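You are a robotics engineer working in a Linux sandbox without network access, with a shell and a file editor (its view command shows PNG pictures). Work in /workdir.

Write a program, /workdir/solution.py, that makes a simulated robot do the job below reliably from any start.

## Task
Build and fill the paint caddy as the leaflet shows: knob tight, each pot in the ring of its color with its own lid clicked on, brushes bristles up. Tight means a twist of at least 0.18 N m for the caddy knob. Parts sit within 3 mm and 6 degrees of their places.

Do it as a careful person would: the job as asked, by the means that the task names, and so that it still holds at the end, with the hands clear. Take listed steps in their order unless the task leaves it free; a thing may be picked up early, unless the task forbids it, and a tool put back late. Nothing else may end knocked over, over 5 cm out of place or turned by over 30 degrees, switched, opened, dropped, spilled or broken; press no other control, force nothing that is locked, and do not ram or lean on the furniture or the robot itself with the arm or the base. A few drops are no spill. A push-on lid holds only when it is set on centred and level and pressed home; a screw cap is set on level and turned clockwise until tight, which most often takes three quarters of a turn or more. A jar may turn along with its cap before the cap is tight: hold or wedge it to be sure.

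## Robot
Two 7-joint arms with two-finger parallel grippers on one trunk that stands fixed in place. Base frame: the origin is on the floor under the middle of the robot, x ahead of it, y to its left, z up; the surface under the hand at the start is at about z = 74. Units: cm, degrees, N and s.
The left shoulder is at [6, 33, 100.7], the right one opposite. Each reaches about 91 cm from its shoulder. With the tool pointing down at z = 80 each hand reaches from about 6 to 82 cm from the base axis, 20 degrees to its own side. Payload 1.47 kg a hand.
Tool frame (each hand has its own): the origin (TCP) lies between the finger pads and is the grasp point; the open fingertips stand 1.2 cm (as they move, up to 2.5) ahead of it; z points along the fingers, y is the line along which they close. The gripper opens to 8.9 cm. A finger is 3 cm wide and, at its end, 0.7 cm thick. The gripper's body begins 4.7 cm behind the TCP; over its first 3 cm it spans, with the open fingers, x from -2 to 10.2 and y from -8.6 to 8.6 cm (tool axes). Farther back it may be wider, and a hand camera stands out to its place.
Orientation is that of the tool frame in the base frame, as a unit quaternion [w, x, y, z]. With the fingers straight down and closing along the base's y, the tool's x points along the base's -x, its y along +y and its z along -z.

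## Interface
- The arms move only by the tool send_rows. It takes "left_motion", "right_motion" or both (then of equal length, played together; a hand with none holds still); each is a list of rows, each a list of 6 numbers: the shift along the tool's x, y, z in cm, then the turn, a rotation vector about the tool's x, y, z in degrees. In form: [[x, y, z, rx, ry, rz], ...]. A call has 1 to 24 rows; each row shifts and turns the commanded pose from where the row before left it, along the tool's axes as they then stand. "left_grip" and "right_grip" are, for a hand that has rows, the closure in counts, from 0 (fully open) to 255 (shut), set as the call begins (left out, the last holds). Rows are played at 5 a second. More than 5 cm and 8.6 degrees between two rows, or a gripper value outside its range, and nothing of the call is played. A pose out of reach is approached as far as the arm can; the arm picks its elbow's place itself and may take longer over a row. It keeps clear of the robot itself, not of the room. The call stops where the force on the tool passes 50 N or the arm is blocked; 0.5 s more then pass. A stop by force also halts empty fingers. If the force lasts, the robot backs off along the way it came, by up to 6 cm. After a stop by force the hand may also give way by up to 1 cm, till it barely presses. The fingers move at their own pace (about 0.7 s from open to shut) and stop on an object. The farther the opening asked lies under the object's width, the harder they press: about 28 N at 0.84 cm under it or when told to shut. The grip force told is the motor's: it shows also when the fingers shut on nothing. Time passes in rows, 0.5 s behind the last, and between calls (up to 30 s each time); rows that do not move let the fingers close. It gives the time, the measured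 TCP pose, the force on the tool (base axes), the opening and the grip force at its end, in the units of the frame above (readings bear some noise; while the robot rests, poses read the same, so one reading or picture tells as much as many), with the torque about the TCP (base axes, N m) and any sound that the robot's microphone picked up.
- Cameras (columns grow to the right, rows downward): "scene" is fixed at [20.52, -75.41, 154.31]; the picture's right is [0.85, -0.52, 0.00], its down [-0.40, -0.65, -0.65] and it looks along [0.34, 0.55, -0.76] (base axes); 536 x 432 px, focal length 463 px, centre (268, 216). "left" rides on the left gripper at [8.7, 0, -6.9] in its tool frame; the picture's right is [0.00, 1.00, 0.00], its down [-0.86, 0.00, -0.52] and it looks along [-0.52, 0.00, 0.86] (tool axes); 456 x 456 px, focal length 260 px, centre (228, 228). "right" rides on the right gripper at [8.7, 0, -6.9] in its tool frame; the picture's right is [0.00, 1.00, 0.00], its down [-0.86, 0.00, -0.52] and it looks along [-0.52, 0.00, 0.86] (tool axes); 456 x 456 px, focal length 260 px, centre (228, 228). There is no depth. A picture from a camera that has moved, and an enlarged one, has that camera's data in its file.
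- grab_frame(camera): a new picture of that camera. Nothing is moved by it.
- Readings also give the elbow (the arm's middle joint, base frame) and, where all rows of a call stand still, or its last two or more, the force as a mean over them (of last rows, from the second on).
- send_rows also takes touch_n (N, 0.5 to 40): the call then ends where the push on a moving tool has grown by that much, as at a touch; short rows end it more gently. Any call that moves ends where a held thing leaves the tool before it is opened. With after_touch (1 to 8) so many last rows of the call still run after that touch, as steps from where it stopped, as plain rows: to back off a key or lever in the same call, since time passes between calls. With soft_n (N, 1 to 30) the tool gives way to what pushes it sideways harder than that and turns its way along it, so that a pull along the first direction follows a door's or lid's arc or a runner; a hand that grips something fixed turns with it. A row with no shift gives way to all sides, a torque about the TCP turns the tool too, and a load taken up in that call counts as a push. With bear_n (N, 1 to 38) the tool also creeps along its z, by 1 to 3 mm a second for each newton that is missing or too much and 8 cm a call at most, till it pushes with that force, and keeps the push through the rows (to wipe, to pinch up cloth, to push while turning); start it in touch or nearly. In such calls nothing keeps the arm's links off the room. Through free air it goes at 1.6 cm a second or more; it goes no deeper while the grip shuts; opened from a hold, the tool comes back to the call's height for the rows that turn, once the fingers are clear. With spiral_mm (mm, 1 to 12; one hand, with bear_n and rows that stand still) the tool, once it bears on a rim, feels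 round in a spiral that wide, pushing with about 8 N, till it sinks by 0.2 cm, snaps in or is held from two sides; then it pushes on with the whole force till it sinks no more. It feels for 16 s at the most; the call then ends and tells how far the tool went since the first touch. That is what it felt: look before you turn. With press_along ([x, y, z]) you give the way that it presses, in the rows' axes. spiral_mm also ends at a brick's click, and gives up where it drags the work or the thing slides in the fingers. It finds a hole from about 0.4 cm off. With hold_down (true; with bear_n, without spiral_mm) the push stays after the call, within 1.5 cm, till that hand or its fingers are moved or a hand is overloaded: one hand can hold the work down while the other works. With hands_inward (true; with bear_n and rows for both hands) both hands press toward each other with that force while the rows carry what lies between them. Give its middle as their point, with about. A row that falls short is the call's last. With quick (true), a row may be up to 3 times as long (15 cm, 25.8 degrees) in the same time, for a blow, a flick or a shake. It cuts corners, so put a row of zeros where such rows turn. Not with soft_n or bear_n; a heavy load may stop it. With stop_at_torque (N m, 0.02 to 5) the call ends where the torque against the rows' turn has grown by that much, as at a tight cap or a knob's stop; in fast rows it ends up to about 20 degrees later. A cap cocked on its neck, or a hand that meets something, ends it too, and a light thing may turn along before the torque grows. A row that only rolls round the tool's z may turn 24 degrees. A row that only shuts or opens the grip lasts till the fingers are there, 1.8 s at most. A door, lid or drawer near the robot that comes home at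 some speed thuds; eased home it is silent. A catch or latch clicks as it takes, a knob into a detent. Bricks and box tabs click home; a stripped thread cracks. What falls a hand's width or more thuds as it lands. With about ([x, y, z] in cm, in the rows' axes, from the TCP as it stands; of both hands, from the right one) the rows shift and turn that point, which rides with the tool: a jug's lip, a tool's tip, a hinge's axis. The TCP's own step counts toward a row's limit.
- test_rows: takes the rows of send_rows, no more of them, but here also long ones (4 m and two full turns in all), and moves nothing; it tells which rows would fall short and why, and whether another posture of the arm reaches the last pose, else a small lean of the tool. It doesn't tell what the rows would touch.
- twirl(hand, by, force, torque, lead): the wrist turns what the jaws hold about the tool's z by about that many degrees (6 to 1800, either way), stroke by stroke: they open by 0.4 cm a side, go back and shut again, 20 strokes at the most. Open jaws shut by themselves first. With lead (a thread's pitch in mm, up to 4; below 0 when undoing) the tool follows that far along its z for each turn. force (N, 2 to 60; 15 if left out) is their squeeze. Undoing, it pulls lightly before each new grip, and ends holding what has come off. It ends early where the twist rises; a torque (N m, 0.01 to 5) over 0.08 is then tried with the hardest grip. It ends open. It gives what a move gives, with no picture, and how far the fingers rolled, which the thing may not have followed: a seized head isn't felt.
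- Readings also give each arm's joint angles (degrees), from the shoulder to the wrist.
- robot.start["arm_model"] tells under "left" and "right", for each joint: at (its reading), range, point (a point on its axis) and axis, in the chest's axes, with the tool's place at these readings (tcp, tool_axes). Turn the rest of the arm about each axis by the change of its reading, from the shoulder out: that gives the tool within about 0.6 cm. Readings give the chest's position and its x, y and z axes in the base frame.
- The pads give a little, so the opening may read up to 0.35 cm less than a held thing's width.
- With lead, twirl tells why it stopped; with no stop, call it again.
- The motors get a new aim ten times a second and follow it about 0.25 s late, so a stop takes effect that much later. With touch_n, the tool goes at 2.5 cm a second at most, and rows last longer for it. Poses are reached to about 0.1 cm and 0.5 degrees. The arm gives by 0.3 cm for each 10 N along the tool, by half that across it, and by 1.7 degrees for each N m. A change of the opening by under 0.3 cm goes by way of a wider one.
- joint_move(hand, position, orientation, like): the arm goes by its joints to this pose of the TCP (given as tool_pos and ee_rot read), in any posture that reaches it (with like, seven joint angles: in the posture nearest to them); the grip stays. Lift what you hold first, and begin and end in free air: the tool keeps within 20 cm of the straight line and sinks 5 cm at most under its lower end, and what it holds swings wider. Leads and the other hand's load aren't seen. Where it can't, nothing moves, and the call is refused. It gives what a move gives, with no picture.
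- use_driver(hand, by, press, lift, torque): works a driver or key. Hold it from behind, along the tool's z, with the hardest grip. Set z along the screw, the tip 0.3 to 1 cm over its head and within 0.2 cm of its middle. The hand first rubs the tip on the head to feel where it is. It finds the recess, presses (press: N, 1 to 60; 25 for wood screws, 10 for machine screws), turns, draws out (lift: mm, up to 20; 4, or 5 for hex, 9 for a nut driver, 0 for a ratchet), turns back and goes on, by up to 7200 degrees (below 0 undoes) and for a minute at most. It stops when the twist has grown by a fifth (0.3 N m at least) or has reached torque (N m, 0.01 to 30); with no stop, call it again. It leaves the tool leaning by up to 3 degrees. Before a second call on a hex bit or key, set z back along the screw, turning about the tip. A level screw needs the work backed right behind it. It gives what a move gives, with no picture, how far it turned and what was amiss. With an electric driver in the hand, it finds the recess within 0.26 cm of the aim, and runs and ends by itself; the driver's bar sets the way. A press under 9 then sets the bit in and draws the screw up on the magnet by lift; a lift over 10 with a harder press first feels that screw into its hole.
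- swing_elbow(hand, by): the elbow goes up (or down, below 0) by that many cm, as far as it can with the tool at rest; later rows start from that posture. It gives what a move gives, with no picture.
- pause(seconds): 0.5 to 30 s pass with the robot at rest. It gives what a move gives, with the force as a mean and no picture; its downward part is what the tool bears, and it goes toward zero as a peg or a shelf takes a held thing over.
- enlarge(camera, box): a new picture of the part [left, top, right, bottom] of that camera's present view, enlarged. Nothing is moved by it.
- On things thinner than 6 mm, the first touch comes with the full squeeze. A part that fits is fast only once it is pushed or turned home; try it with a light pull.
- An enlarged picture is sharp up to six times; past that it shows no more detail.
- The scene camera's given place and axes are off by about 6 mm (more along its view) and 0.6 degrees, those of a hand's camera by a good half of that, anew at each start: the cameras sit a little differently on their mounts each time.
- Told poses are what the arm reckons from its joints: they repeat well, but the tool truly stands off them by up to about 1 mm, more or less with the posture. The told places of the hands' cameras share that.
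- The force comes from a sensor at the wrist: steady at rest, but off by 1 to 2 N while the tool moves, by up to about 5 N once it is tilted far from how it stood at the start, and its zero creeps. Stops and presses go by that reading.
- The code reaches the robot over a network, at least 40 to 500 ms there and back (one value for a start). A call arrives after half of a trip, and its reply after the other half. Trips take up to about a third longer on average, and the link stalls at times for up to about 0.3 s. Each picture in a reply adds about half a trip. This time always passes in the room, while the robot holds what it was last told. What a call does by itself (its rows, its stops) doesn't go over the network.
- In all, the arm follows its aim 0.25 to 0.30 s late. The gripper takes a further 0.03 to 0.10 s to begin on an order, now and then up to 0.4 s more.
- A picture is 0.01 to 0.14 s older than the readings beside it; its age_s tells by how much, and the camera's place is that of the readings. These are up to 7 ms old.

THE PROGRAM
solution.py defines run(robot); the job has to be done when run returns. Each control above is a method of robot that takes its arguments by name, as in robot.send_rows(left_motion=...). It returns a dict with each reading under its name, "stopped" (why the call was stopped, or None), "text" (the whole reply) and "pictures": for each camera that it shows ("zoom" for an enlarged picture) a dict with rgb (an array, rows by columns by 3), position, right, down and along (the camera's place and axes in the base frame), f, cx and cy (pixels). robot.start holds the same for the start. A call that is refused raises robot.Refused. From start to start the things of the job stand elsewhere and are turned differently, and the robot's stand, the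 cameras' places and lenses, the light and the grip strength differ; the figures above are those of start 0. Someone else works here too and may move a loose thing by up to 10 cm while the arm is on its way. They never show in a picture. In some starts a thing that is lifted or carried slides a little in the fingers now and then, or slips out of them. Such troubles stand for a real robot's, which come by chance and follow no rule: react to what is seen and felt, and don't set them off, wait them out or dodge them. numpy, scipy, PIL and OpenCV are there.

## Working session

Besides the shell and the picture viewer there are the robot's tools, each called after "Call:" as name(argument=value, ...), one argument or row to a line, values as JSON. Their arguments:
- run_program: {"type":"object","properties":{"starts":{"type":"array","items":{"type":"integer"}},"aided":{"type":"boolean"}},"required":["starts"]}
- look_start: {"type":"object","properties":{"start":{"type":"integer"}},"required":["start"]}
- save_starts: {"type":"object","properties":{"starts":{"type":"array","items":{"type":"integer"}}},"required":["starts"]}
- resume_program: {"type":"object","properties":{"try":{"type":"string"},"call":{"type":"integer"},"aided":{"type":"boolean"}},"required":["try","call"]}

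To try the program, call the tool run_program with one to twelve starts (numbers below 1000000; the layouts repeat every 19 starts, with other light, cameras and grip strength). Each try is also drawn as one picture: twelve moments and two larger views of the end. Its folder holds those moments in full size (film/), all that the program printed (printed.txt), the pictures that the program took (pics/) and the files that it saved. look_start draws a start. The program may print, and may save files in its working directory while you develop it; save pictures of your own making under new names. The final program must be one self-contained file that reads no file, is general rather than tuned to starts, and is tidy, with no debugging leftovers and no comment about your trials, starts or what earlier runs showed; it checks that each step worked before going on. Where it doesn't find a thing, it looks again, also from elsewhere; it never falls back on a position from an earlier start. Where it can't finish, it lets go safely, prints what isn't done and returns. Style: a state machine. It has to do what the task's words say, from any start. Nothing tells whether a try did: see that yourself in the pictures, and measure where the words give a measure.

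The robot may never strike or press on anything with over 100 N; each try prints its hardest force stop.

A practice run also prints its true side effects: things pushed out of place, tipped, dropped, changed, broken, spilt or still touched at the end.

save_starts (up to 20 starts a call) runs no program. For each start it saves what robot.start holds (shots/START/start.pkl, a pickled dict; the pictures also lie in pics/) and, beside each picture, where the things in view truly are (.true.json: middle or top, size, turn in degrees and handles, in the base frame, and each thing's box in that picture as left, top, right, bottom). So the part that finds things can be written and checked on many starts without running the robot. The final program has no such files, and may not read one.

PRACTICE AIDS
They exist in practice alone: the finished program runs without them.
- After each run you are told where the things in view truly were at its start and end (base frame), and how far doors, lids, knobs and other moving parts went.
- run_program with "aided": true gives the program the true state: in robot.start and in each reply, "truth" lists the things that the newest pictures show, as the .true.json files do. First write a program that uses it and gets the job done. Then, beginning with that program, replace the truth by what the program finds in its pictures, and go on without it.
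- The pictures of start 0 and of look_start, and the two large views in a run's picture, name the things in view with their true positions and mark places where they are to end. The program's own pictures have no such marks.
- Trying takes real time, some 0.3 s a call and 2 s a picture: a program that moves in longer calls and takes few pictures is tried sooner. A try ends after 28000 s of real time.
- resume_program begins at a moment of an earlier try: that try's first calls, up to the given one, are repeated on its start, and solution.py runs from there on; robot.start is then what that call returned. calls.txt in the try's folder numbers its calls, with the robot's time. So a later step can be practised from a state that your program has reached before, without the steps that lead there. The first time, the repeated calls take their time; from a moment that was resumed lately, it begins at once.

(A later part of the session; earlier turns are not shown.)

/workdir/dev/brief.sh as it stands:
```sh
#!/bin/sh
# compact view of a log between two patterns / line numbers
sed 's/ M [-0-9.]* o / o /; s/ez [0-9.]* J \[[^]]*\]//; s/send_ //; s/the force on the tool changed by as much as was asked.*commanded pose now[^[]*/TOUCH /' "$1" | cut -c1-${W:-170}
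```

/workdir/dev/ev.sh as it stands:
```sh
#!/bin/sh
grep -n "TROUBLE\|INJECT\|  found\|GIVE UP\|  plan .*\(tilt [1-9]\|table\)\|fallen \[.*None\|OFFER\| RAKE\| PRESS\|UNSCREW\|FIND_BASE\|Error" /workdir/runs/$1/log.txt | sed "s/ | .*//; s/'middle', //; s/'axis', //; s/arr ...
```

Call:
run_program(
  starts=[100,102,103,104,105,107,108,109],
)

```text
start 100: the program ran to its end; ended at 1378 s after 658 calls; force stops 0; side effects: none; picture: runs/022_start100/film.png
truly, at the start (base frame, cm): caddy base middle [62.2, 0.8, 81.0], turned 5.0 degrees; red paint pot middle [61.8, 20.8, 75.9], turned -101.0 degrees; orange paint pot middle [38.4, 12.4, 75.9], turned -64.0 degrees; yellow paint pot middle [68.0, 16.2, 75.9], turned 14.0 degrees; green paint pot middle [53.6, 16.4, 75.9], turned 175.0 degrees; blue paint pot middle [29.8, 16.7, 75.9], turned -178.0 degrees; purple paint pot middle [61.7, 27.1, 75.9], turned 123.0 degrees; spacer tube middle [76.9, 34.4, 76.6], turned -90.0 degrees; brush holder middle [58.1, 43.3, 74.9], turned -80.0 degrees; carrying grip middle [45.4, 5.7, 76.0], turned -118.0 degrees; chubby brush middle [65.2, -18.1, 83.1], turned 92.0 degrees; chubby brush middle [65.5, -23.6, 83.1], turned 162.0 degrees; chubby brush middle [65.7, -29.1, 83.1], turned -128.0 degrees; chubby brush middle [65.9, -34.6, 83.1], turned -58.0 degrees; red pot lid middle [53.2, -15.3, 74.6], turned 92.0 degrees; orange pot lid middle [54.6, -22.3, 74.6], turned -169.0 degrees
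truly, at the end (base frame, cm): caddy base middle [62.2, 0.8, 81.0], turned 5.0 degrees; red paint pot middle [62.8, -6.4, 77.7], turned 24.0 degrees; orange paint pot middle [68.8, -2.4, 77.7], turned -105.0 degrees; yellow paint pot middle [68.2, 4.9, 77.7], turned 19.0 degrees; green paint pot middle [61.6, 8.1, 77.7], turned 141.0 degrees; blue paint pot middle [55.6, 3.9, 77.7], turned 126.0 degrees; purple paint pot middle [56.3, -3.4, 77.7], turned 120.0 degrees; spacer tube middle [62.1, 0.8, 78.4], turned -145.0 degrees; brush holder middle [62.2, 0.8, 81.9], turned -175.0 degrees; carrying grip middle [62.2, 0.8, 84.8], turned 48.0 degrees; chubby brush middle [64.3, 3.3, 84.3], turned 80.0 degrees; chubby brush middle [64.6, -1.3, 84.3], turned 60.0 degrees; chubby brush middle [59.8, 2.8, 84.4], turned -125.0 degrees; chubby brush middle [60.1, -1.6, 84.3], turned -3.0 degrees; red pot lid middle [62.8, -6.4, 79.5], turned 134.0 degrees; orange pot lid middle [68.8, -2.4, 79.5], turned 143.0 degrees
Trouble: the left hand did not get where it was sent (stopped in row 10 (left hand): the held thing left the tool; the commanded pose is now the measured one)
Trouble: the left hand did not get where it was sent (stopped in row 9 (left hand): the held thing left the tool; the commanded pose is now the measured one)
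Trouble: the left hand did not get where it was sent (stopped in row 14 (left hand): the held thing left the tool; the commanded pose is now the measured one)
The caddy is built and filled.

start 102: the program ran to its end; ended at 1817 s after 886 calls; force stops 0; side effects: none; picture: runs/022_start102/film.png
truly, at the start (base frame, cm): caddy base middle [60.8, 1.7, 81.0], turned -87.0 degrees; red paint pot middle [63.4, 51.9, 75.9], turned -102.0 degrees; orange paint pot middle [44.9, 36.7, 75.9], turned -150.0 degrees; yellow paint pot middle [51.8, 43.3, 75.9], turned -127.0 degrees; green paint pot middle [59.7, 24.0, 75.9], turned -17.0 degrees; blue paint pot middle [44.1, 6.7, 75.9], turned -36.0 degrees; purple paint pot middle [40.3, 18.5, 75.9], turned -151.0 degrees; spacer tube middle [49.2, 26.1, 76.6], turned 81.0 degrees; brush holder middle [71.3, 19.0, 74.9], turned -106.0 degrees; carrying grip middle [67.7, 27.6, 76.0], turned -51.0 degrees; chubby brush middle [63.3, -17.0, 83.1], turned 91.0 degrees; chubby brush middle [63.4, -22.5, 83.1], turned 161.0 degrees; chubby brush middle [63.5, -28.0, 83.1], turned -129.0 degrees; chubby brush middle [63.6, -33.5, 83.1], turned -59.0 degrees; red pot lid middle [41.2, -31.9, 74.6], turned 29.0 degrees; orange pot lid middle [79.3, -35.1, 74.6], turned -54.0 degrees
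truly, at the end (base frame, cm): caddy base middle [60.8, 1.7, 81.0], turned -87.0 degrees; orange paint pot middle [57.4, -4.8, 77.7], turned 115.0 degrees; yellow paint pot middle [64.7, -4.4, 77.7], turned 121.0 degrees; green paint pot middle [68.1, 2.1, 77.7], turned 117.0 degrees; blue paint pot middle [64.2, 8.2, 77.7], turned -78.0 degrees; purple paint pot middle [56.9, 7.9, 77.7], turned -10.0 degrees; spacer tube middle [60.7, 1.7, 78.4], turned 60.0 degrees; brush holder middle [60.7, 1.7, 81.9], turned -177.0 degrees; carrying grip middle [60.8, 1.7, 84.8], turned -47.0 degrees; chubby brush middle [62.9, 4.1, 84.3], turned 78.0 degrees; chubby brush middle [63.2, -0.4, 84.3], turned 73.0 degrees; chubby brush middle [58.4, 3.9, 84.3], turned -134.0 degrees; chubby brush middle [58.7, -0.6, 84.3], turned -12.0 degrees; orange pot lid middle [57.4, -4.8, 79.5], turned 2.0 degrees; yellow pot lid middle [64.7, -4.4, 79.5], turned -100.0 degrees; green pot lid middle [68.1, 2.1, 79.5], turned -113.0 degrees
Trouble: the left hand did not get where it was sent (stopped in row 15 (left hand): the held thing left the tool; the commanded pose is now the measured one)
Trouble: the left hand did not get where it was sent (stopped in row 12 (left hand): the held thing left the tool; the commanded pose is now the measured one)
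Trouble: the left hand did not get where it was sent (stopped in row 7 (left hand): the held thing left the tool; the commanded pose is now the measured one)
Trouble: the green lid cannot be pressed home
Trouble: the green lid cannot be pressed home
Trouble: the left hand has no clear way
Trouble: the left hand has no clear way
Trouble: the left hand has no clear way
Trouble: the left hand has no clear way
Trouble: the left hand has no clear way
Trouble: the left hand has no clear way
Trouble: the left hand has no clear way
Not done: the left hand has no clear way; not in place: green lid

start 103: the program ran to its end; ended at 1237 s after 553 calls; force stops 0; side effects: none; picture: runs/022_start103/film.png
truly, at the start (base frame, cm): caddy base middle [62.0, 3.0, 81.0], turned -90.0 degrees; red paint pot middle [70.8, 36.4, 75.9], turned 163.0 degrees; orange paint pot middle [58.3, 29.0, 75.9], turned -101.0 degrees; yellow paint pot middle [60.9, 18.2, 75.9], turned -129.0 degrees; green paint pot middle [73.6, 47.1, 75.9], turned -121.0 degrees; blue paint pot middle [57.8, 35.5, 75.9], turned -39.0 degrees; purple paint pot middle [41.2, 26.7, 75.9], turned -143.0 degrees; spacer tube middle [35.3, 34.4, 76.6], turned 74.0 degrees; brush holder middle [51.7, 44.8, 74.9], turned 21.0 degrees; carrying grip middle [71.5, 29.1, 76.0], turned 49.0 degrees; chubby brush middle [68.8, -14.2, 83.1], turned 90.0 degrees; chubby brush middle [68.8, -19.8, 83.1], turned 160.0 degrees; chubby brush middle [68.9, -25.3, 83.1], turned -130.0 degrees; chubby brush middle [68.9, -30.8, 83.1], turned -60.0 degrees; red pot lid middle [54.7, -22.5, 74.6], turned 55.0 degrees; orange pot lid middle [42.6, -11.6, 74.6], turned -173.0 degrees
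truly, at the end (base frame, cm): caddy base middle [62.0, 3.0, 81.0], turned -90.0 degrees; red paint pot middle [54.7, 3.1, 77.7], turned 133.0 degrees; orange paint pot middle [58.4, -3.3, 77.7], turned -169.0 degrees; green paint pot middle [69.4, 3.0, 77.7], turned -167.0 degrees; blue paint pot middle [65.7, 9.3, 77.7], turned -62.0 degrees; purple paint pot middle [58.4, 9.3, 77.7], turned -61.0 degrees; spacer tube middle [62.0, 3.1, 78.4], turned 89.0 degrees; brush holder middle [62.0, 3.0, 81.9], turned -90.0 degrees; carrying grip middle [62.1, 3.0, 84.8], turned 3.0 degrees; chubby brush middle [64.4, 5.3, 84.3], turned 76.0 degrees; chubby brush middle [64.2, 0.7, 84.3], turned 55.0 degrees; chubby brush middle [59.8, 5.2, 84.3], turned -137.0 degrees; chubby brush middle [59.8, 0.7, 84.3], turned -14.0 degrees; red pot lid middle [54.7, 3.1, 79.5], turned 70.0 degrees; orange pot lid middle [58.4, -3.3, 79.5], turned -113.0 degrees; yellow pot lid middle [65.7, -3.3, 79.5], turned 22.0 degrees
The caddy is built and filled.

start 104: the program ran to its end; ended at 1996 s after 854 calls; force stops 0; side effects: none; picture: runs/022_start104/film.png
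truly, at the start (base frame, cm): caddy base middle [57.0, -7.0, 81.0], turned -90.0 degrees; red paint pot middle [59.4, 17.5, 75.9], turned 140.0 degrees; orange paint pot middle [78.5, 19.5, 75.9], turned 4.0 degrees; yellow paint pot middle [61.2, 8.0, 75.9], turned -115.0 degrees; green paint pot middle [80.2, 31.7, 75.9], turned -142.0 degrees; blue paint pot middle [34.4, 6.8, 75.9], turned 167.0 degrees; purple paint pot middle [37.1, 22.7, 75.9], turned -89.0 degrees; spacer tube middle [73.3, 4.4, 76.6], turned 73.0 degrees; brush holder middle [68.5, 32.1, 74.9], turned -101.0 degrees; carrying grip middle [48.8, 31.6, 76.0], turned 29.0 degrees; chubby brush middle [58.3, -25.3, 83.1], turned 102.0 degrees; chubby brush middle [59.4, -30.7, 83.1], turned 172.0 degrees; chubby brush middle [60.5, -36.1, 83.1], turned -118.0 degrees; chubby brush middle [61.7, -41.5, 83.1], turned -48.0 degrees; red pot lid middle [46.9, -43.0, 74.6], turned -157.0 degrees; orange pot lid middle [48.2, -26.3, 74.6], turned -135.0 degrees
truly, at the end (base frame, cm): caddy base middle [56.9, -7.1, 81.0], turned -90.0 degrees; red paint pot middle [49.7, -7.0, 77.7], turned 124.0 degrees; orange paint pot middle [53.3, -13.3, 77.7], turned 33.0 degrees; yellow paint pot middle [60.6, -13.4, 77.7], turned -90.0 degrees; green paint pot middle [64.2, -7.1, 77.7], turned 93.0 degrees; blue paint pot middle [60.7, -0.8, 77.7], turned -125.0 degrees; purple paint pot middle [53.4, -0.7, 77.7], turned -73.0 degrees; spacer tube middle [57.0, -7.1, 78.4], turned 20.0 degrees; brush holder middle [56.9, -7.1, 81.9], turned 180.0 degrees; carrying grip middle [57.0, -7.1, 84.8], turned -23.0 degrees; chubby brush middle [59.3, -4.8, 84.3], turned 88.0 degrees; chubby brush middle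 [59.3, -9.3, 84.3], turned 174.0 degrees; chubby brush middle [54.8, -4.8, 84.3], turned -131.0 degrees; chubby brush middle [54.7, -9.3, 84.3], turned 7.0 degrees; red pot lid middle [49.7, -7.0, 79.5], turned -173.0 degrees; orange pot lid middle [53.3, -13.3, 79.5], turned -75.0 degrees
Trouble: the right hand did not get where it was sent (stopped in row 8 (right hand): the held thing left the tool; the commanded pose is now the measured one)
Trouble: the left hand did not get where it was sent (stopped in row 9 (left hand): the held thing left the tool; the commanded pose is now the measured one)
Trouble: the green lid cannot be pressed home
Trouble: the green lid cannot be pressed home
Trouble: the green lid cannot be pressed home
Not done: not in place: green lid

start 105: the program ran to its end; ended at 1140 s after 552 calls; force stops 0; side effects: none; picture: runs/022_start105/film.png
truly, at the start (base frame, cm): caddy base middle [58.4, -7.9, 81.0], turned -93.0 degrees; red paint pot middle [45.0, 7.6, 75.9], turned -34.0 degrees; orange paint pot middle [38.2, 2.5, 75.9], turned -138.0 degrees; yellow paint pot middle [63.9, 10.1, 75.9], turned 67.0 degrees; green paint pot middle [67.1, 28.4, 75.9], turned -55.0 degrees; blue paint pot middle [53.0, 27.1, 75.9], turned 122.0 degrees; purple paint pot middle [59.6, 35.0, 75.9], turned -59.0 degrees; spacer tube middle [40.1, 16.9, 76.6], turned 69.0 degrees; brush holder middle [62.1, 20.8, 74.9], turned 178.0 degrees; carrying grip middle [40.2, 36.6, 76.0], turned 56.0 degrees; chubby brush middle [62.1, -25.6, 83.1], turned 95.0 degrees; chubby brush middle [62.5, -31.1, 83.1], turned 165.0 degrees; chubby brush middle [63.0, -36.6, 83.1], turned -125.0 degrees; chubby brush middle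 [63.4, -42.1, 83.1], turned -55.0 degrees; red pot lid middle [36.2, -31.3, 74.6], turned -105.0 degrees; orange pot lid middle [71.2, -26.3, 74.6], turned -60.0 degrees
truly, at the end (base frame, cm): caddy base middle [58.4, -7.9, 81.0], turned -93.0 degrees; red paint pot middle [51.1, -7.4, 77.7], turned -53.0 degrees; orange paint pot middle [54.4, -14.0, 77.7], turned -89.0 degrees; green paint pot middle [65.7, -8.3, 77.7], turned -79.0 degrees; blue paint pot middle [62.4, -1.8, 77.7], turned 51.0 degrees; purple paint pot middle [55.2, -1.3, 77.7], turned -160.0 degrees; spacer tube middle [58.4, -7.9, 78.4], turned 42.0 degrees; brush holder middle [58.4, -7.9, 81.9], turned 86.0 degrees; carrying grip middle [58.4, -7.9, 84.8], turned 81.0 degrees; chubby brush middle [60.8, -5.7, 84.3], turned 86.0 degrees; chubby brush middle [60.6, -10.3, 84.3], turned 66.0 degrees; chubby brush middle [56.2, -5.6, 84.3], turned -133.0 degrees; chubby brush middle [56.0, -10.0, 84.3], turned -3.0 degrees; red pot lid middle [51.1, -7.4, 79.5], turned 27.0 degrees; orange pot lid middle [54.4, -14.0, 79.5], turned 19.0 degrees; yellow pot lid middle [61.7, -14.4, 79.5], turned 121.0 degrees
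The caddy is built and filled.

start 107: the program ran to its end; ended at 1001 s after 528 calls; force stops 0; side effects: none; picture: runs/022_start107/film.png
truly, at the start (base frame, cm): caddy base middle [56.9, -9.2, 81.0], turned -91.0 degrees; red paint pot middle [47.6, 18.3, 75.9], turned -129.0 degrees; orange paint pot middle [42.3, 30.5, 75.9], turned -148.0 degrees; yellow paint pot middle [42.4, -2.1, 75.9], turned 15.0 degrees; green paint pot middle [55.3, 10.9, 75.9], turned 82.0 degrees; blue paint pot middle [30.6, 7.2, 75.9], turned 121.0 degrees; purple paint pot middle [61.5, 15.9, 75.9], turned 70.0 degrees; spacer tube middle [49.3, 9.9, 76.6], turned 66.0 degrees; brush holder middle [71.4, 19.7, 74.9], turned -70.0 degrees; carrying grip middle [69.3, 28.1, 76.0], turned 58.0 degrees; chubby brush middle [65.6, -24.5, 83.1], turned 92.0 degrees; chubby brush middle [65.8, -30.0, 83.1], turned 162.0 degrees; chubby brush middle [65.9, -35.5, 83.1], turned -128.0 degrees; chubby brush middle [66.1, -41.0, 83.1], turned -58.0 degrees; red pot lid middle [52.0, -25.0, 74.6], turned 39.0 degrees; orange pot lid middle [34.0, -32.9, 74.6], turned 131.0 degrees
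truly, at the end (base frame, cm): caddy base middle [56.9, -9.2, 81.0], turned -91.0 degrees; red paint pot middle [49.6, -9.0, 77.7], turned -144.0 degrees; orange paint pot middle [53.1, -15.5, 77.7], turned 75.0 degrees; green paint pot middle [64.2, -9.3, 77.7], turned 96.0 degrees; blue paint pot middle [60.7, -2.8, 77.7], turned 157.0 degrees; purple paint pot middle [53.4, -2.8, 77.7], turned 54.0 degrees; spacer tube middle [56.9, -9.2, 78.4], turned 66.0 degrees; brush holder middle [56.9, -9.1, 81.9], turned 179.0 degrees; carrying grip middle [56.9, -9.2, 84.8], turned 20.0 degrees; chubby brush middle [59.1, -7.0, 84.3], turned 89.0 degrees; chubby brush middle [59.0, -11.5, 84.3], turned 69.0 degrees; chubby brush middle [54.7, -6.9, 84.3], turned -131.0 degrees; chubby brush middle [54.6, -11.4, 84.3], turned -10.0 degrees; red pot lid middle [49.6, -9.0, 79.5], turned 38.0 degrees; orange pot lid middle [53.1, -15.5, 79.5], turned 40.0 degrees; yellow pot lid middle [60.5, -15.5, 79.5], turned -12.0 degrees
The caddy is built and filled.

start 108: the program ran to its end; ended at 1198 s after 583 calls; force stops 0; side effects: none; picture: runs/022_start108/film.png
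truly, at the start (base frame, cm): caddy base middle [55.3, -10.2, 81.0], turned -89.0 degrees; red paint pot middle [70.1, 4.6, 75.9], turned -67.0 degrees; orange paint pot middle [55.4, 22.2, 75.9], turned 51.0 degrees; yellow paint pot middle [57.7, 36.2, 75.9], turned 49.0 degrees; green paint pot middle [80.1, 28.3, 75.9], turned 128.0 degrees; blue paint pot middle [54.0, 5.0, 75.9], turned -78.0 degrees; purple paint pot middle [55.2, 13.8, 75.9], turned -150.0 degrees; spacer tube middle [66.9, 21.4, 76.6], turned 174.0 degrees; brush holder middle [38.2, 16.3, 74.9], turned -68.0 degrees; carrying grip middle [40.7, 29.4, 76.0], turned -90.0 degrees; chubby brush middle [66.0, -28.4, 83.1], turned 91.0 degrees; chubby brush middle [66.1, -33.9, 83.1], turned 161.0 degrees; chubby brush middle [66.3, -39.4, 83.1], turned -129.0 degrees; chubby brush middle [66.4, -44.9, 83.1], turned -59.0 degrees; red pot lid middle [46.1, -50.1, 74.6], turned -157.0 degrees; orange pot lid middle [50.2, -41.8, 74.6], turned 39.0 degrees
truly, at the end (base frame, cm): caddy base middle [55.3, -10.2, 81.0], turned -89.0 degrees; red paint pot middle [48.1, -10.2, 77.7], turned -14.0 degrees; orange paint pot middle [51.8, -16.5, 77.7], turned -8.0 degrees; yellow paint pot middle [59.1, -16.4, 77.7], turned 35.0 degrees; green paint pot middle [62.7, -10.0, 77.7], turned 1.0 degrees; blue paint pot middle [58.9, -3.8, 77.7], turned -123.0 degrees; purple paint pot middle [51.6, -4.0, 77.7], turned 137.0 degrees; spacer tube middle [55.4, -10.2, 78.4], turned 149.0 degrees; brush holder middle [55.3, -10.1, 81.9], turned 1.0 degrees; carrying grip middle [55.4, -10.1, 84.8], turned 1.0 degrees; chubby brush middle [57.6, -7.9, 84.3], turned 91.0 degrees; chubby brush middle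 [57.7, -12.4, 84.3], turned 71.0 degrees; chubby brush middle [53.1, -7.9, 84.3], turned -129.0 degrees; chubby brush middle [53.1, -12.4, 84.3], turned 1.0 degrees; red pot lid middle [48.1, -10.2, 79.5], turned -104.0 degrees; orange pot lid middle [51.8, -16.5, 79.5], turned 138.0 degrees
The caddy is built and filled.

start 109: the program ran to its end; ended at 1181 s after 622 calls; force stops 0; side effects: none; picture: runs/022_start109/film.png
truly, at the start (base frame, cm): caddy base middle [63.7, -3.1, 81.0], turned 79.0 degrees; red paint pot middle [76.2, 24.9, 75.9], turned 48.0 degrees; orange paint pot middle [48.0, -20.2, 75.9], turned 123.0 degrees; yellow paint pot middle [46.5, 14.0, 75.9], turned 173.0 degrees; green paint pot middle [54.5, 44.6, 75.9], turned 7.0 degrees; blue paint pot middle [56.3, 34.0, 75.9], turned -147.0 degrees; purple paint pot middle [70.7, 37.4, 75.9], turned -84.0 degrees; spacer tube middle [77.5, 12.8, 76.6], turned 167.0 degrees; brush holder middle [65.9, 22.2, 74.9], turned -110.0 degrees; carrying grip middle [66.3, 30.6, 76.0], turned 28.0 degrees; chubby brush middle [69.9, -24.4, 83.1], turned 80.0 degrees; chubby brush middle [68.9, -29.8, 83.1], turned 150.0 degrees; chubby brush middle [67.9, -35.3, 83.1], turned -140.0 degrees; chubby brush middle [66.9, -40.7, 83.1], turned -70.0 degrees; red pot lid middle [49.4, -39.9, 74.6], turned 151.0 degrees; orange pot lid middle [52.0, -29.6, 74.6], turned -52.0 degrees
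truly, at the end (base frame, cm): caddy base middle [63.7, -3.1, 81.0], turned 79.0 degrees; red paint pot middle [70.9, -4.5, 77.7], turned 15.0 degrees; orange paint pot middle [68.5, 2.4, 77.7], turned 96.0 degrees; yellow paint pot middle [61.4, 3.8, 77.7], turned 86.0 degrees; green paint pot middle [56.6, -1.6, 77.7], turned -50.0 degrees; blue paint pot middle [58.9, -8.5, 77.7], turned 126.0 degrees; spacer tube middle [63.7, -3.1, 78.4], turned 142.0 degrees; brush holder middle [63.7, -3.1, 81.9], turned -102.0 degrees; carrying grip middle [63.7, -3.1, 84.8], turned -3.0 degrees; chubby brush middle [66.4, -1.3, 84.3], turned 64.0 degrees; chubby brush middle [65.4, -5.8, 84.3], turned 60.0 degrees; chubby brush middle [62.0, -0.4, 84.3], turned -148.0 degrees; chubby brush middle [61.1, -4.8, 84.3], turned -25.0 degrees; red pot lid middle [70.9, -4.5, 79.5], turned -78.0 degrees; orange pot lid middle [68.5, 2.4, 79.5], turned 177.0 degrees; yellow pot lid middle [61.4, 3.8, 79.5], turned -99.0 degrees
Trouble: the grey spacer keeps sliding in the fingers
The caddy is built and filled.
```

```bash
cd /workdir; for r in 102 104; do W=140 sh dev/ev.sh 022_start$r | head -30; done; W=170 sh dev/brief.sh runs/022_start104/log.txt | grep -A22 "INJECT short"
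```

```text
224: 415.7 TROUBLE the left hand did not get where it was sent (stopped in row 15 (left hand): the held thing left the tool; the commanded p
243: 464.5   found green pot (([76.66, 15.28, 75.8 ]), ([1.  , 0.09, 0.  ]), 'fallen', True, 'carrier', False)
257: 485.9   found yellow pot (([54.13, 36.85, 75.9 ]), ([0., 0., 1.]), 'fallen', False, 'carrier', False)
275: 504.8 TROUBLE the left hand did not get where it was sent (stopped in row 12 (left hand): the held thing left the tool; the commanded p
294: 552.2   found yellow pot (([56.89, 31.95, 75.9 ]), ([0., 0., 1.]), 'fallen', False, 'carrier', False)
452: 707.9 TROUBLE the left hand did not get where it was sent (stopped in row 7 (left hand): the held thing left the tool; the commanded po
473: 757.1   found purple pot (([40.82, 17.72, 75.9 ]), ([0., 0., 1.]), 'fallen', False, 'carrier', False)
508: 798.1   plan green pot left cost 4.9 lean 110 at [74.77 15.12 75.8 ] tilt 90 yaw 5 -> (5, 90) table
509: 798.1 RAKE green pot
532: 864.2   found green pot (([69.99, 17.52, 75.83]), ([1.  , 0.09, 0.01]), 'fallen', True, 'carrier', False)
534: 864.2   plan green pot left cost 16.1 lean 89 at [68.09 17.36 75.8 ] tilt 89 yaw 5 -> (45, 90) table
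577: 967.0   found green pot (([45.98, 20.97, 75.83]), ([0.71, 0.7 , 0.02]), 'fallen', True, 'carrier', False)
579: 967.0   plan green pot left cost 6.9 lean 50 at [44.63 19.64 75.8 ] tilt 89 yaw 45 -> (-105, 0) table
625:1052.3   found green pot (([42.92,  8.98, 75.9 ]), ([0., 0., 1.]), 'fallen', False, 'carrier', False)
688:1120.3   INJECT short insert
696:1125.0 PRESS green lid
706:1137.0 PRESS green lid
716:1148.9 PRESS green lid
726:1160.7 PRESS green lid
733:1172.5 TROUBLE the green lid cannot be pressed home
1092:1545.0   found green lid (([68.06,  2.09, 79.4 ]), ([-0., -0.,  1.]), 'fallen', True, 'carrier', False)
1129:1590.9 PRESS green lid
1139:1602.7 PRESS green lid
1149:1614.5 PRESS green lid
1159:1626.5 PRESS green lid
1166:1638.8 TROUBLE the green lid cannot be pressed home
1231:1710.3   found green lid (([67.98,  2.18, 79.48]), ([ 0.01, -0.  ,  1.  ]), 'fallen', True, 'carrier', False)
1235:1710.3 TROUBLE the left hand has no clear way
1243:1730.0 TROUBLE the left hand has no clear way
1251:1744.3 TROUBLE the left hand has no clear way
206: 324.9   found gold knob (([40.52, 13.6 , 75.2 ]), ([0., 0., 1.]), 'fallen', False, 'carrier', False)
227: 360.7 TROUBLE the right hand did not get where it was sent (stopped in row 8 (right hand): the held thing left the tool; the commanded 
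250: 430.1   found gold knob (([43.96, 10.81, 75.2 ]), ([ 0.,  0., -1.]), 'fallen', True, 'carrier', False)
252: 430.1   plan gold knob left cost 0.2 lean -180 at [43.96 10.81 76.4 ] tilt 180 yaw 112 -> False table
266: 454.0 OFFER gold knob
268: 457.4 TROUBLE the left hand did not get where it was sent (stopped in row 9 (left hand): the held thing left the tool; the commanded po
293: 518.5   found gold knob (([44.12, 10.78, 75.2 ]), ([ 0.,  0., -1.]), 'fallen', True, 'carrier', False)
295: 518.5   plan gold knob left cost 0.6 lean -180 at [44.12 10.78 76.4 ] tilt 180 yaw 58 -> False table
311: 547.2 OFFER gold knob
581:1111.4   INJECT short insert
589:1117.3 PRESS green lid
599:1132.4 PRESS green lid
609:1147.6 PRESS green lid
619:1162.9 PRESS green lid
626:1178.1 TROUBLE the green lid cannot be pressed home
986:1650.9   found green lid (([64.27, -6.98, 79.44]), ([0.01, 0.  , 1.  ]), 'fallen', True, 'carrier', False)
1019:1692.5 PRESS green lid
1029:1707.6 PRESS green lid
1039:1722.9 PRESS green lid
1049:1738.1 PRESS green lid
1056:1753.2 TROUBLE the green lid cannot be pressed home
1127:1849.2   found green lid (([64.11, -7.18, 79.43]), ([0.01, 0.  , 1.  ]), 'fallen', True, 'carrier', False)
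1161:1898.2 PRESS green lid
1171:1913.4 PRESS green lid
1181:1928.5 PRESS green lid
1191:1943.8 PRESS green lid
1198:1958.9 TROUBLE the green lid cannot be pressed home
1111.4   INJECT short insert
1114.3    #430 r 10 {'touch_n': 11} p [64.27, -6.96, 81.85] F [0.4, 0.4, 0.0] o 4.07   
1114.3 RELEASE green lid
1115.7    #431 r 1 {'right_grip': 109} p [64.28, -6.96, 81.87] F [0.6, 0.5, 0.0] o 5.12   
1117.3    #432 r 3  p [64.3, -6.97, 84.16] F [0.5, 0.5, 0.0] o 5.12   
1117.3 CHECK green lid
1117.3       fit BASE pic#433 s0.76 v0.53 at [56.89 -7.01 73.98] shift [ 0.    0.02 -0.02] turn [ 0.   -0.   -0.03] tilt 0.0
1117.3       fit LID pic#434 s0.74 v1.00 at [64.1  -7.04 78.91] shift [-0.1  -0.01  0.03] turn [ 0.08 -0.04 -0.  ] tilt 0.1
1117.3 PRESS green lid
1120.3    #435 r 1 {'right_grip': 255} p [64.29, -6.97, 84.13] F [0.7, 0.4, 0.3] o 0.0   
1121.8    #436 r 3  p [64.34, -6.92, 84.23] F [1.0, 0.3, 0.2] o 0.0   
1127.6    #437 r 24 {'touch_n': 25} p [64.42, -6.85, 82.48] F [-3.7, -2.2, 15.5] o 0.0   ['heard: snap']
1129.3    #438 r 4 {'touch_n': 25} p [64.43, -6.84, 82.47] F [-6.0, -2.4, 20.9] o 0.0   
1130.9    #439 r 3 {'right_grip': 92} p [64.16, -7.05, 83.41] F [0.9, 0.8, 0.6] o 5.65   
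1132.4    #440 r 3  p [64.3, -6.9, 84.88] F [0.9, 0.6, 0.4] o 5.65   
1132.4 CHECK green lid
1132.4       fit BASE pic#441 s0.77 v0.56 at [56.87 -7.01 74.  ] shift [-0.02 -0.   -0.  ] turn [ 0.   -0.    0.04] tilt 0.0
1132.4       fit LID pic#442 s0.77 v1.00 at [64.2  -6.98 78.93] shift [ 0.03 -0.01  0.04] turn [-0.09  0.09 -0.  ] tilt 0.1
1132.4 PRESS green lid
1135.4    #443 r 1 {'right_grip': 255} p [64.3, -6.9, 84.88] F [1.2, 0.3, 0.3] o 0.0   
1137.0    #444 r 3  p [64.26, -6.96, 84.19] F [0.8, 0.2, 0.5] o 0.0   
1142.7    #445 r 24 {'touch_n': 25} p [64.48, -6.91, 82.47] F [-5.2, -3.1, 17.2] o 0.0   
1144.5    #446 r 4 {'touch_n': 25} p [64.5, -6.9, 82.46] F [-7.4, -4.4, 22.0] o 0.0   
```

```bash
cd /workdir && W=200 sh dev/brief.sh runs/022_start102/log.txt | sed -n 1228,1256p; python3 dev/stat.py 022_start100 022_start103 022_start105 022_start107 022_start108 022_start109 | grep -v "INSPECT\|SURVEY  J\|CALIBRATE  J\|fingers rolled: \(10\|9\)" | cut -c1-140
```

```text
1709.1    #863 l 24 {'left_grip': 0} p [68.92, 9.96, 96.17] F [-1.1, 0.0, -0.1] o 8.88   
1710.3    #864 swing l 0 {'by': 25} p [68.96, 9.98, 96.14] F [-0.9, -0.4, 0.2] o 8.88   
1710.3       fallen [851, 854, 857, 860, 862, 865] (array([67.98,  2.18, 79.48]), 0, np.float64(0.53)) cpu 5.0
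1710.3   found green lid ('middle', array([67.98,  2.18, 79.48]), 'axis', array([ 0.01, -0.  ,  1.  ]), 'fallen', np.True_, 'carrier', False) cpu 10.1
1710.3 CHOOSE green lid
1710.3   plan green lid left cost 12.6 lean -40 at [67.98  2.18 78.96] tilt 0 yaw 64 -> (63, 0) base cpu 5.5
1710.3 APPROACH green lid
1710.3 TROUBLE the left hand has no clear way | ow 1 | right_tool_pos: [43.8, -45.91, 108.01] | right_ee_rot: [0.0, 0.987, -0.158, -0.001] | right_wrist_force: [0.0, -0.1, 0.6] | right_moment: [0.02, 
1710.3   scene pic 866
1710.3 RECOVER green lid
1728.8    #867 l 3  p [68.96, 10.0, 96.13] F [-0.6, 0.0, 0.1] o 8.88   
1730.0    #868 l 3  p [68.96, 10.0, 96.13] F [-0.6, 0.0, 0.1] o 8.88   
1730.0 CHOOSE green lid
1730.0   plan green lid left cost 12.6 lean -40 at [67.98  2.18 78.96] tilt 0 yaw 64 -> (63, 0) base cpu 5.5
1730.0 APPROACH green lid
1730.0 TROUBLE the left hand has no clear way | rce: [0.3, 0.0, 0.5] | right_mean force: [0.22, 0.06, 0.54] | right_moment: [0.01, 0.05, -0.01] | right_opening: 8.88 | right_gripper_force: 0.1 | right
1730.0   scene pic 869
1730.0 RECOVER green lid
1743.2    #870 l 3  p [68.96, 10.0, 96.13] F [-0.8, 0.2, 0.4] o 8.88   
1744.3    #871 l 3  p [68.96, 10.0, 96.13] F [-0.6, 0.0, 0.3] o 8.88   
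1744.3 CHOOSE green lid
1744.3   plan green lid left cost 12.6 lean -40 at [67.98  2.18 78.96] tilt 0 yaw 64 -> (63, 0) base cpu 5.3
1744.3 APPROACH green lid
1744.3 TROUBLE the left hand has no clear way | rce: [0.2, 0.2, 0.5] | right_mean force: [0.2, 0.11, 0.36] | right_moment: [-0.02, 0.05, -0.01] | right_opening: 8.88 | right_gripper_force: 0.0 | right
1744.3   scene pic 872
1744.3 RECOVER green lid
1757.1    #873 l 3  p [68.96, 10.0, 96.13] F [-0.9, -0.3, -0.1] o 8.88   
1758.3    #874 l 3  p [68.96, 10.0, 96.13] F [-1.0, -0.2, 0.2] o 8.88   
1758.3 CHOOSE green lid
== 022_start100
 185.3 CARRY black brush holder heard thud
 185.3 TROUBLE the left hand did not get where it was sent (stopped in row 10 (left hand): the held thing left
 185.3 CARRY black brush holder heard thud | stopped in row 10 (left hand): the held thing left the tool; the commanded pose is now the meas
188.1 SEARCH black brush holder
 278.1 SLIDE ALIGN black brush holder [0.   0.   0.32] [-0.04  0.   -0.  ]
 310.1 TROUBLE the left hand did not get where it was sent (stopped in row 9 (left hand): the held thing left 
312.9 SEARCH brown carrying grip
 411.8 ALIGN brown carrying grip fit BASE 194 0.80 0.18 [ 0.15 -0.34 -0.05] [-0.01 -0.   -0.  ]
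 457.9 ALIGN gold knob fit BASE 221 0.91 0.82 [-0.13  0.34 -0.04] [-0.01  0.01 -0.01]
 587.4 twirl  p [62.06, 0.83, 90.87]   ['fingers rolled: 890.0', 'strokes: 6']
 632.5 twirl  p [62.16, 0.85, 90.73]  the twist at the wrist rose to the torque asked for ['fingers rolled: 386.0', 'strokes: 5']
 710.9 ALIGN yellow pot fit BASE 272 0.86 0.51 [-0.23  0.29  0.  ] [-0.    0.02 -0.04]
 851.8 ALIGN blue pot fit BASE 361 0.81 0.53 [ 0.15 -0.33 -0.02] [-0.03 -0.01  0.04]
 927.4 CARRY yellow lid heard thud
 927.4 TROUBLE the left hand did not get where it was sent (stopped in row 14 (left hand): the held thing left
 927.4 CARRY yellow lid heard thud | stopped in row 14 (left hand): the held thing left the tool; the commanded pose is now the measured one
930.9 SEARCH yellow lid
1025.4 ALIGN yellow lid fit BASE 441 0.79 0.42 [-0.22  0.28  0.01] [ 0.01  0.01 -0.05]
1067.2 ALIGN red lid fit BASE 466 0.74 0.48 [ 0.27 -0.25 -0.02] [-0.    0.    0.06]
1135.6 SLIDE ALIGN purple lid [-0.06 -0.   -0.18] [-0.02 -0.   -0.  ]
1206.8 SLIDE LIFT teal brush [-0.12 -0.05 -0.12] [ 0.25 -0.54  0.04]
1245.7 SLIDE LIFT teal brush [-0.19  0.01  0.11] [-0.07 -0.55 -0.01]
1322.9 SLIDE LIFT teal brush [-0.08  0.06  0.15] [-0.26 -0.2   0.  ]
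snaps 6 swings 34 joint moves 2
== 022_start103
 462.5 twirl  p [62.0, 3.08, 90.28]  the twist at the wrist rose to the torque asked for ['fingers rolled: 222.0', 'strokes: 4']
 882.9 plan ('blue lid', 'right', '5.9', '18', 'table')
snaps 6 swings 10 joint moves 2
== 022_start105
 297.4 ALIGN gold knob fit BASE 151 0.90 0.89 [ 0.14  0.36 -0.04] [-0.01 -0.    0.39]
 428.8 twirl  p [58.35, -7.83, 90.22]   ['fingers rolled: 880.0', 'strokes: 6']
 462.7 twirl  p [58.35, -7.82, 90.17]  the twist at the wrist rose to the torque asked for ['fingers rolled: 206.0', 'strokes: 4']
 464.3 plan ('green pot', 'left', '5.7', '10', 'base')
 482.9 GRASP green pot fit POT 170 0.02 1.00 [-0.43 -0.47  0.  ] [0. 0. 0.]
482.9 SEARCH green pot
 490.7 plan ('green pot', 'left', '5.6', '10', 'base')
 639.6 ALIGN purple pot fit BASE 256 0.81 0.52 [-0.2  -0.3   0.02] [-0.01 -0.01 -0.4 ]
 968.9 SLIDE LIFT teal brush [-0.25  0.01  0.07] [-0.05 -0.8   0.01]
snaps 6 swings 21 joint moves 2
== 022_start107
 419.1 twirl  p [56.92, -9.1, 90.16]  the twist at the wrist rose to the torque asked for ['fingers rolled: 193.0', 'strokes: 4']
snaps 6 swings 6 joint moves 2
== 022_start108
 271.9 plan ('gold knob', 'left', '4.3', '15', 'table')
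 504.6 twirl  p [55.27, -10.14, 90.36]  the twist at the wrist rose to the torque asked for ['fingers rolled: 231.0', 'strokes: 4']
 506.1 CHECK gold knob fit KNOB 181 0.59 1.00 [0.08 0.03 0.01] [-0.04  0.19  0.  ]
 539.3 CARRY green pot J -3, 72, 65, 62, -33, 64, -69
 587.0 plan ('yellow pot', 'left', '4.5', '0', 'table')
751.4 REPLAN red pot
 789.0 APPROACH green lid J 32, -8, -48, 142, -9, 44, 9
 929.4 SLIDE ALIGN purple lid [ 0.12 -0.01 -0.18] [ 0.03 -0.   -0.02]
1107.4 SLIDE LIFT teal brush [-0.25 -0.02  0.08] [ 0.11 -0.77 -0.  ]
1148.0 SLIDE LIFT teal brush [-0.16 -0.03  0.07] [ 0.15 -0.36 -0.  ]
1169.7 CHECK teal brush fit BRUSH 573 0.57 0.60 [ 0.09 -0.03  0.  ] [ 0.02 -0.02  0.  ]
snaps 6 swings 18 joint moves 2
== 022_start109
 140.1 SLIDE LIFT grey spacer [-0.66 -0.01 -0.28] [ 0.   -8.25 -0.  ]
153.7 JAM grey spacer
 153.7 SLIDE ALIGN grey spacer [0.51 0.05 0.25] [-0.41  5.78 -0.3 ]
167.6 JAM grey spacer
 167.6 SLIDE ALIGN grey spacer [-0.45 -0.01 -0.38] [-0.03 -6.89  0.04]
 167.6 TROUBLE the grey spacer keeps sliding in the fingers | orce: [0.0, -0.4, 0.4] | right_mean force: [-0.0
182.3 SEARCH grey spacer
 204.3 SEARCH grey spacer J -9, 2, 48, 116, -2, 62, 112
 552.2 twirl  p [63.75, -3.02, 90.42]  the twist at the wrist rose to the torque asked for ['fingers rolled: 205.0', 'strokes: 4']
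 585.0 plan ('purple pot', 'left', '4.8', '0', 'table')
 764.2 plan ('red pot', 'left', '7.1', '10', 'base')
 830.2 ALIGN red lid fit BASE 396 0.78 0.31 [ 0.03 -0.36 -0.01] [-0.01  0.    0.46]
1024.8 SLIDE LIFT teal brush [-0.3   0.07  0.24] [-0.36 -0.   -0.07]
snaps 6 swings 26 joint moves 2
```

```bash
cd /workdir; W=190 sh dev/brief.sh runs/022_start109/log.txt | awk '$1>=134 && $1<=183' | grep -v swing | cut -c1-200
```

```text
 134.5    #63 l 3  p [77.28, 13.14, 83.09] F [-0.2, 0.5, -0.3] o 3.88   
 134.5       fit SPACER pic#64 s0.93 v1.00 at [77.56 13.02 73.96] shift [-0.02 -0.   -0.04] turn [0. 0. 0.] tilt 0.0
 135.9    #65 l 3  p [77.29, 13.14, 83.1] F [-0.1, 0.4, -0.2] o 3.88   
 137.8    #66 l 3 {'touch_n': 5} p [77.22, 13.21, 80.77] F [-0.1, 0.2, -0.3] o 3.88   
 138.9    #67 l 1 {'left_grip': 255} p [77.22, 13.22, 80.78] F [0.0, 0.0, 0.0] o 2.28   
 138.9 LIFT grey spacer
 140.1    #68 l 3  p [77.24, 13.27, 83.28] F [-0.2, 0.2, -0.7] o 2.28   
 140.1       hold: pic#69 s 0.62/0.62/0.78/0.78 origin in tool [-4.21 -0.01  5.55] change [-0.66 -0.01 -0.28] turn [ 0.   -8.25 -0.  ] True
 140.1 CARRY grey spacer
 145.1    #70 l 20  p [63.36, -2.76, 97.31] F [-0.3, 0.1, -0.5] o 2.28   
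 146.3 ALIGN grey spacer
 146.3       hold: pic#72 s 0.81/0.81/0.81/0.81/0.81 origin in tool [-4.21 -0.01  5.55] change [-0.  0.  0.] turn [-0. -0. -0.] True
 146.3       fit BASE pic#73 s0.87 v0.45 at [63.84 -2.87 74.01] shift [0.05 0.27 0.01] turn [-0.   -0.02 -0.38] tilt 0.0
 148.0    #74 l 3  p [63.46, -2.41, 95.72] F [0.2, 0.6, -0.7] o 2.28   
 148.0       hold: pic#75 s 0.81/0.81/0.81/0.83/0.81 origin in tool [-4.21 -0.01  5.55] change [-0.  0.  0.] turn [-0.  0.  0.] True
 148.0       fit BASE pic#76 s0.89 v0.47 at [63.83 -2.87 74.01] shift [-0.01  0.01  0.01] turn [ 0.   -0.01  0.01] tilt 0.0
 148.0 INSERT grey spacer
 149.7    #77 l 3  p [63.48, -2.43, 95.73] F [0.0, 0.1, -0.9] o 2.28   
 152.4    #78 l 24 {'touch_n': 6} p [63.44, -2.44, 94.7] F [-0.1, 0.4, -0.7] o 2.28  stopped in row 11 (left hand): TOUCH 
 153.7    #79 l 3  p [63.38, -2.36, 97.35] F [-0.1, 0.3, -1.0] o 2.28   
 153.7 ALIGN grey spacer
 153.7       hold: pic#80 s 0.79/0.71/0.79/0.82/0.82 origin in tool [-3.7   0.03  5.8 ] change [0.51 0.05 0.25] turn [-0.41  5.78 -0.3 ] True
 153.7 CARRY grey spacer
 157.2    #82 l 8  p [63.58, -2.53, 97.3] F [-0.2, 0.0, -0.5] o 2.28   
 157.2 ALIGN grey spacer
 157.2       hold: pic#83 s 0.84/0.84/0.84/0.84/0.84 origin in tool [-3.7   0.03  5.8 ] change [-0.  0.  0.] turn [-0. -0.  0.] True
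 157.2       fit BASE pic#84 s0.93 v0.50 at [63.86 -2.9  74.01] shift [ 0.02 -0.03  0.01] turn [ 0.   -0.01 -0.05] tilt 0.0
 158.9    #85 l 3  p [63.55, -2.59, 95.69] F [0.0, 0.2, -0.8] o 2.28   
 158.9       hold: pic#86 s 0.85/0.86 origin in tool [-3.7   0.03  5.8 ] change [-0.  0.  0.] turn [ 0. -0.  0.] True
 158.9       fit BASE pic#87 s0.92 v0.53 at [63.85 -2.89 74.02] shift [-0.01  0.    0.02] turn [-0.   -0.01  0.02] tilt 0.0
 158.9 INSERT grey spacer
 160.5    #88 l 3  p [63.64, -2.65, 95.68] F [0.0, 0.2, -0.8] o 2.28   
 165.9    #89 l 24 {'touch_n': 6} p [63.7, -2.71, 91.16] F [-0.9, 1.3, -1.8] o 2.24  stopped in row 24 (left hand): TOUCH 
 167.6    #90 l 5  p [63.74, -2.77, 97.33] F [0.2, 0.5, -0.6] o 2.24   
 167.6 ALIGN grey spacer
 167.6       hold: pic#91 s 0.66/0.62/0.66/0.81/0.82 origin in tool [-4.15  0.02  5.42] change [-0.45 -0.01 -0.38] turn [-0.03 -6.89  0.04] True
 167.6 TROUBLE the grey spacer keeps sliding in the fingers | orce: [0.0, -0.4, 0.4] | right_mean force: [-0.01, -0.36, 0.21] | right_moment: [0.06, 0.01, 0.0] | right_opening: 8.88 | right_
 167.6   scene pic 92
 167.6 RECOVER grey spacer
 169.2    #93 l 3  p [63.74, -2.76, 97.31] F [0.4, 0.3, -0.6] o 2.24   
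 169.2 CARRY grey spacer
 175.1    #95 l 21  p [43.13, 3.63, 83.17] F [-0.2, 0.4, -0.8] o 2.24   
 176.0 ALIGN grey spacer
 176.0       hold: pic#97 s 0.73/0.73/0.73/0.73/0.73 origin in tool [-4.15  0.02  5.42] change [-0.  0.  0.] turn [-0. -0.  0.] True
 176.0 INSERT grey spacer
 177.5    #98 l 3  p [43.25, 3.6, 81.58] F [-0.1, 0.4, -0.6] o 2.24   
 179.8    #99 l 11 {'touch_n': 4} p [43.15, 3.67, 80.7] F [-0.1, 0.1, -0.2] o 2.24  stopped in row 8 (left hand): TOUCH 
 179.8 RELEASE grey spacer
 180.8    #100 l 1 {'left_grip': 160} p [43.15, 3.67, 80.7] F [-0.1, -0.1, -0.3] o 3.32   
 182.3    #101 l 4  p [43.16, 3.65, 83.89] F [0.0, 0.3, -0.6] o 3.35   
 182.3 CHOOSE grey spacer
 182.3 SEARCH grey spacer
```

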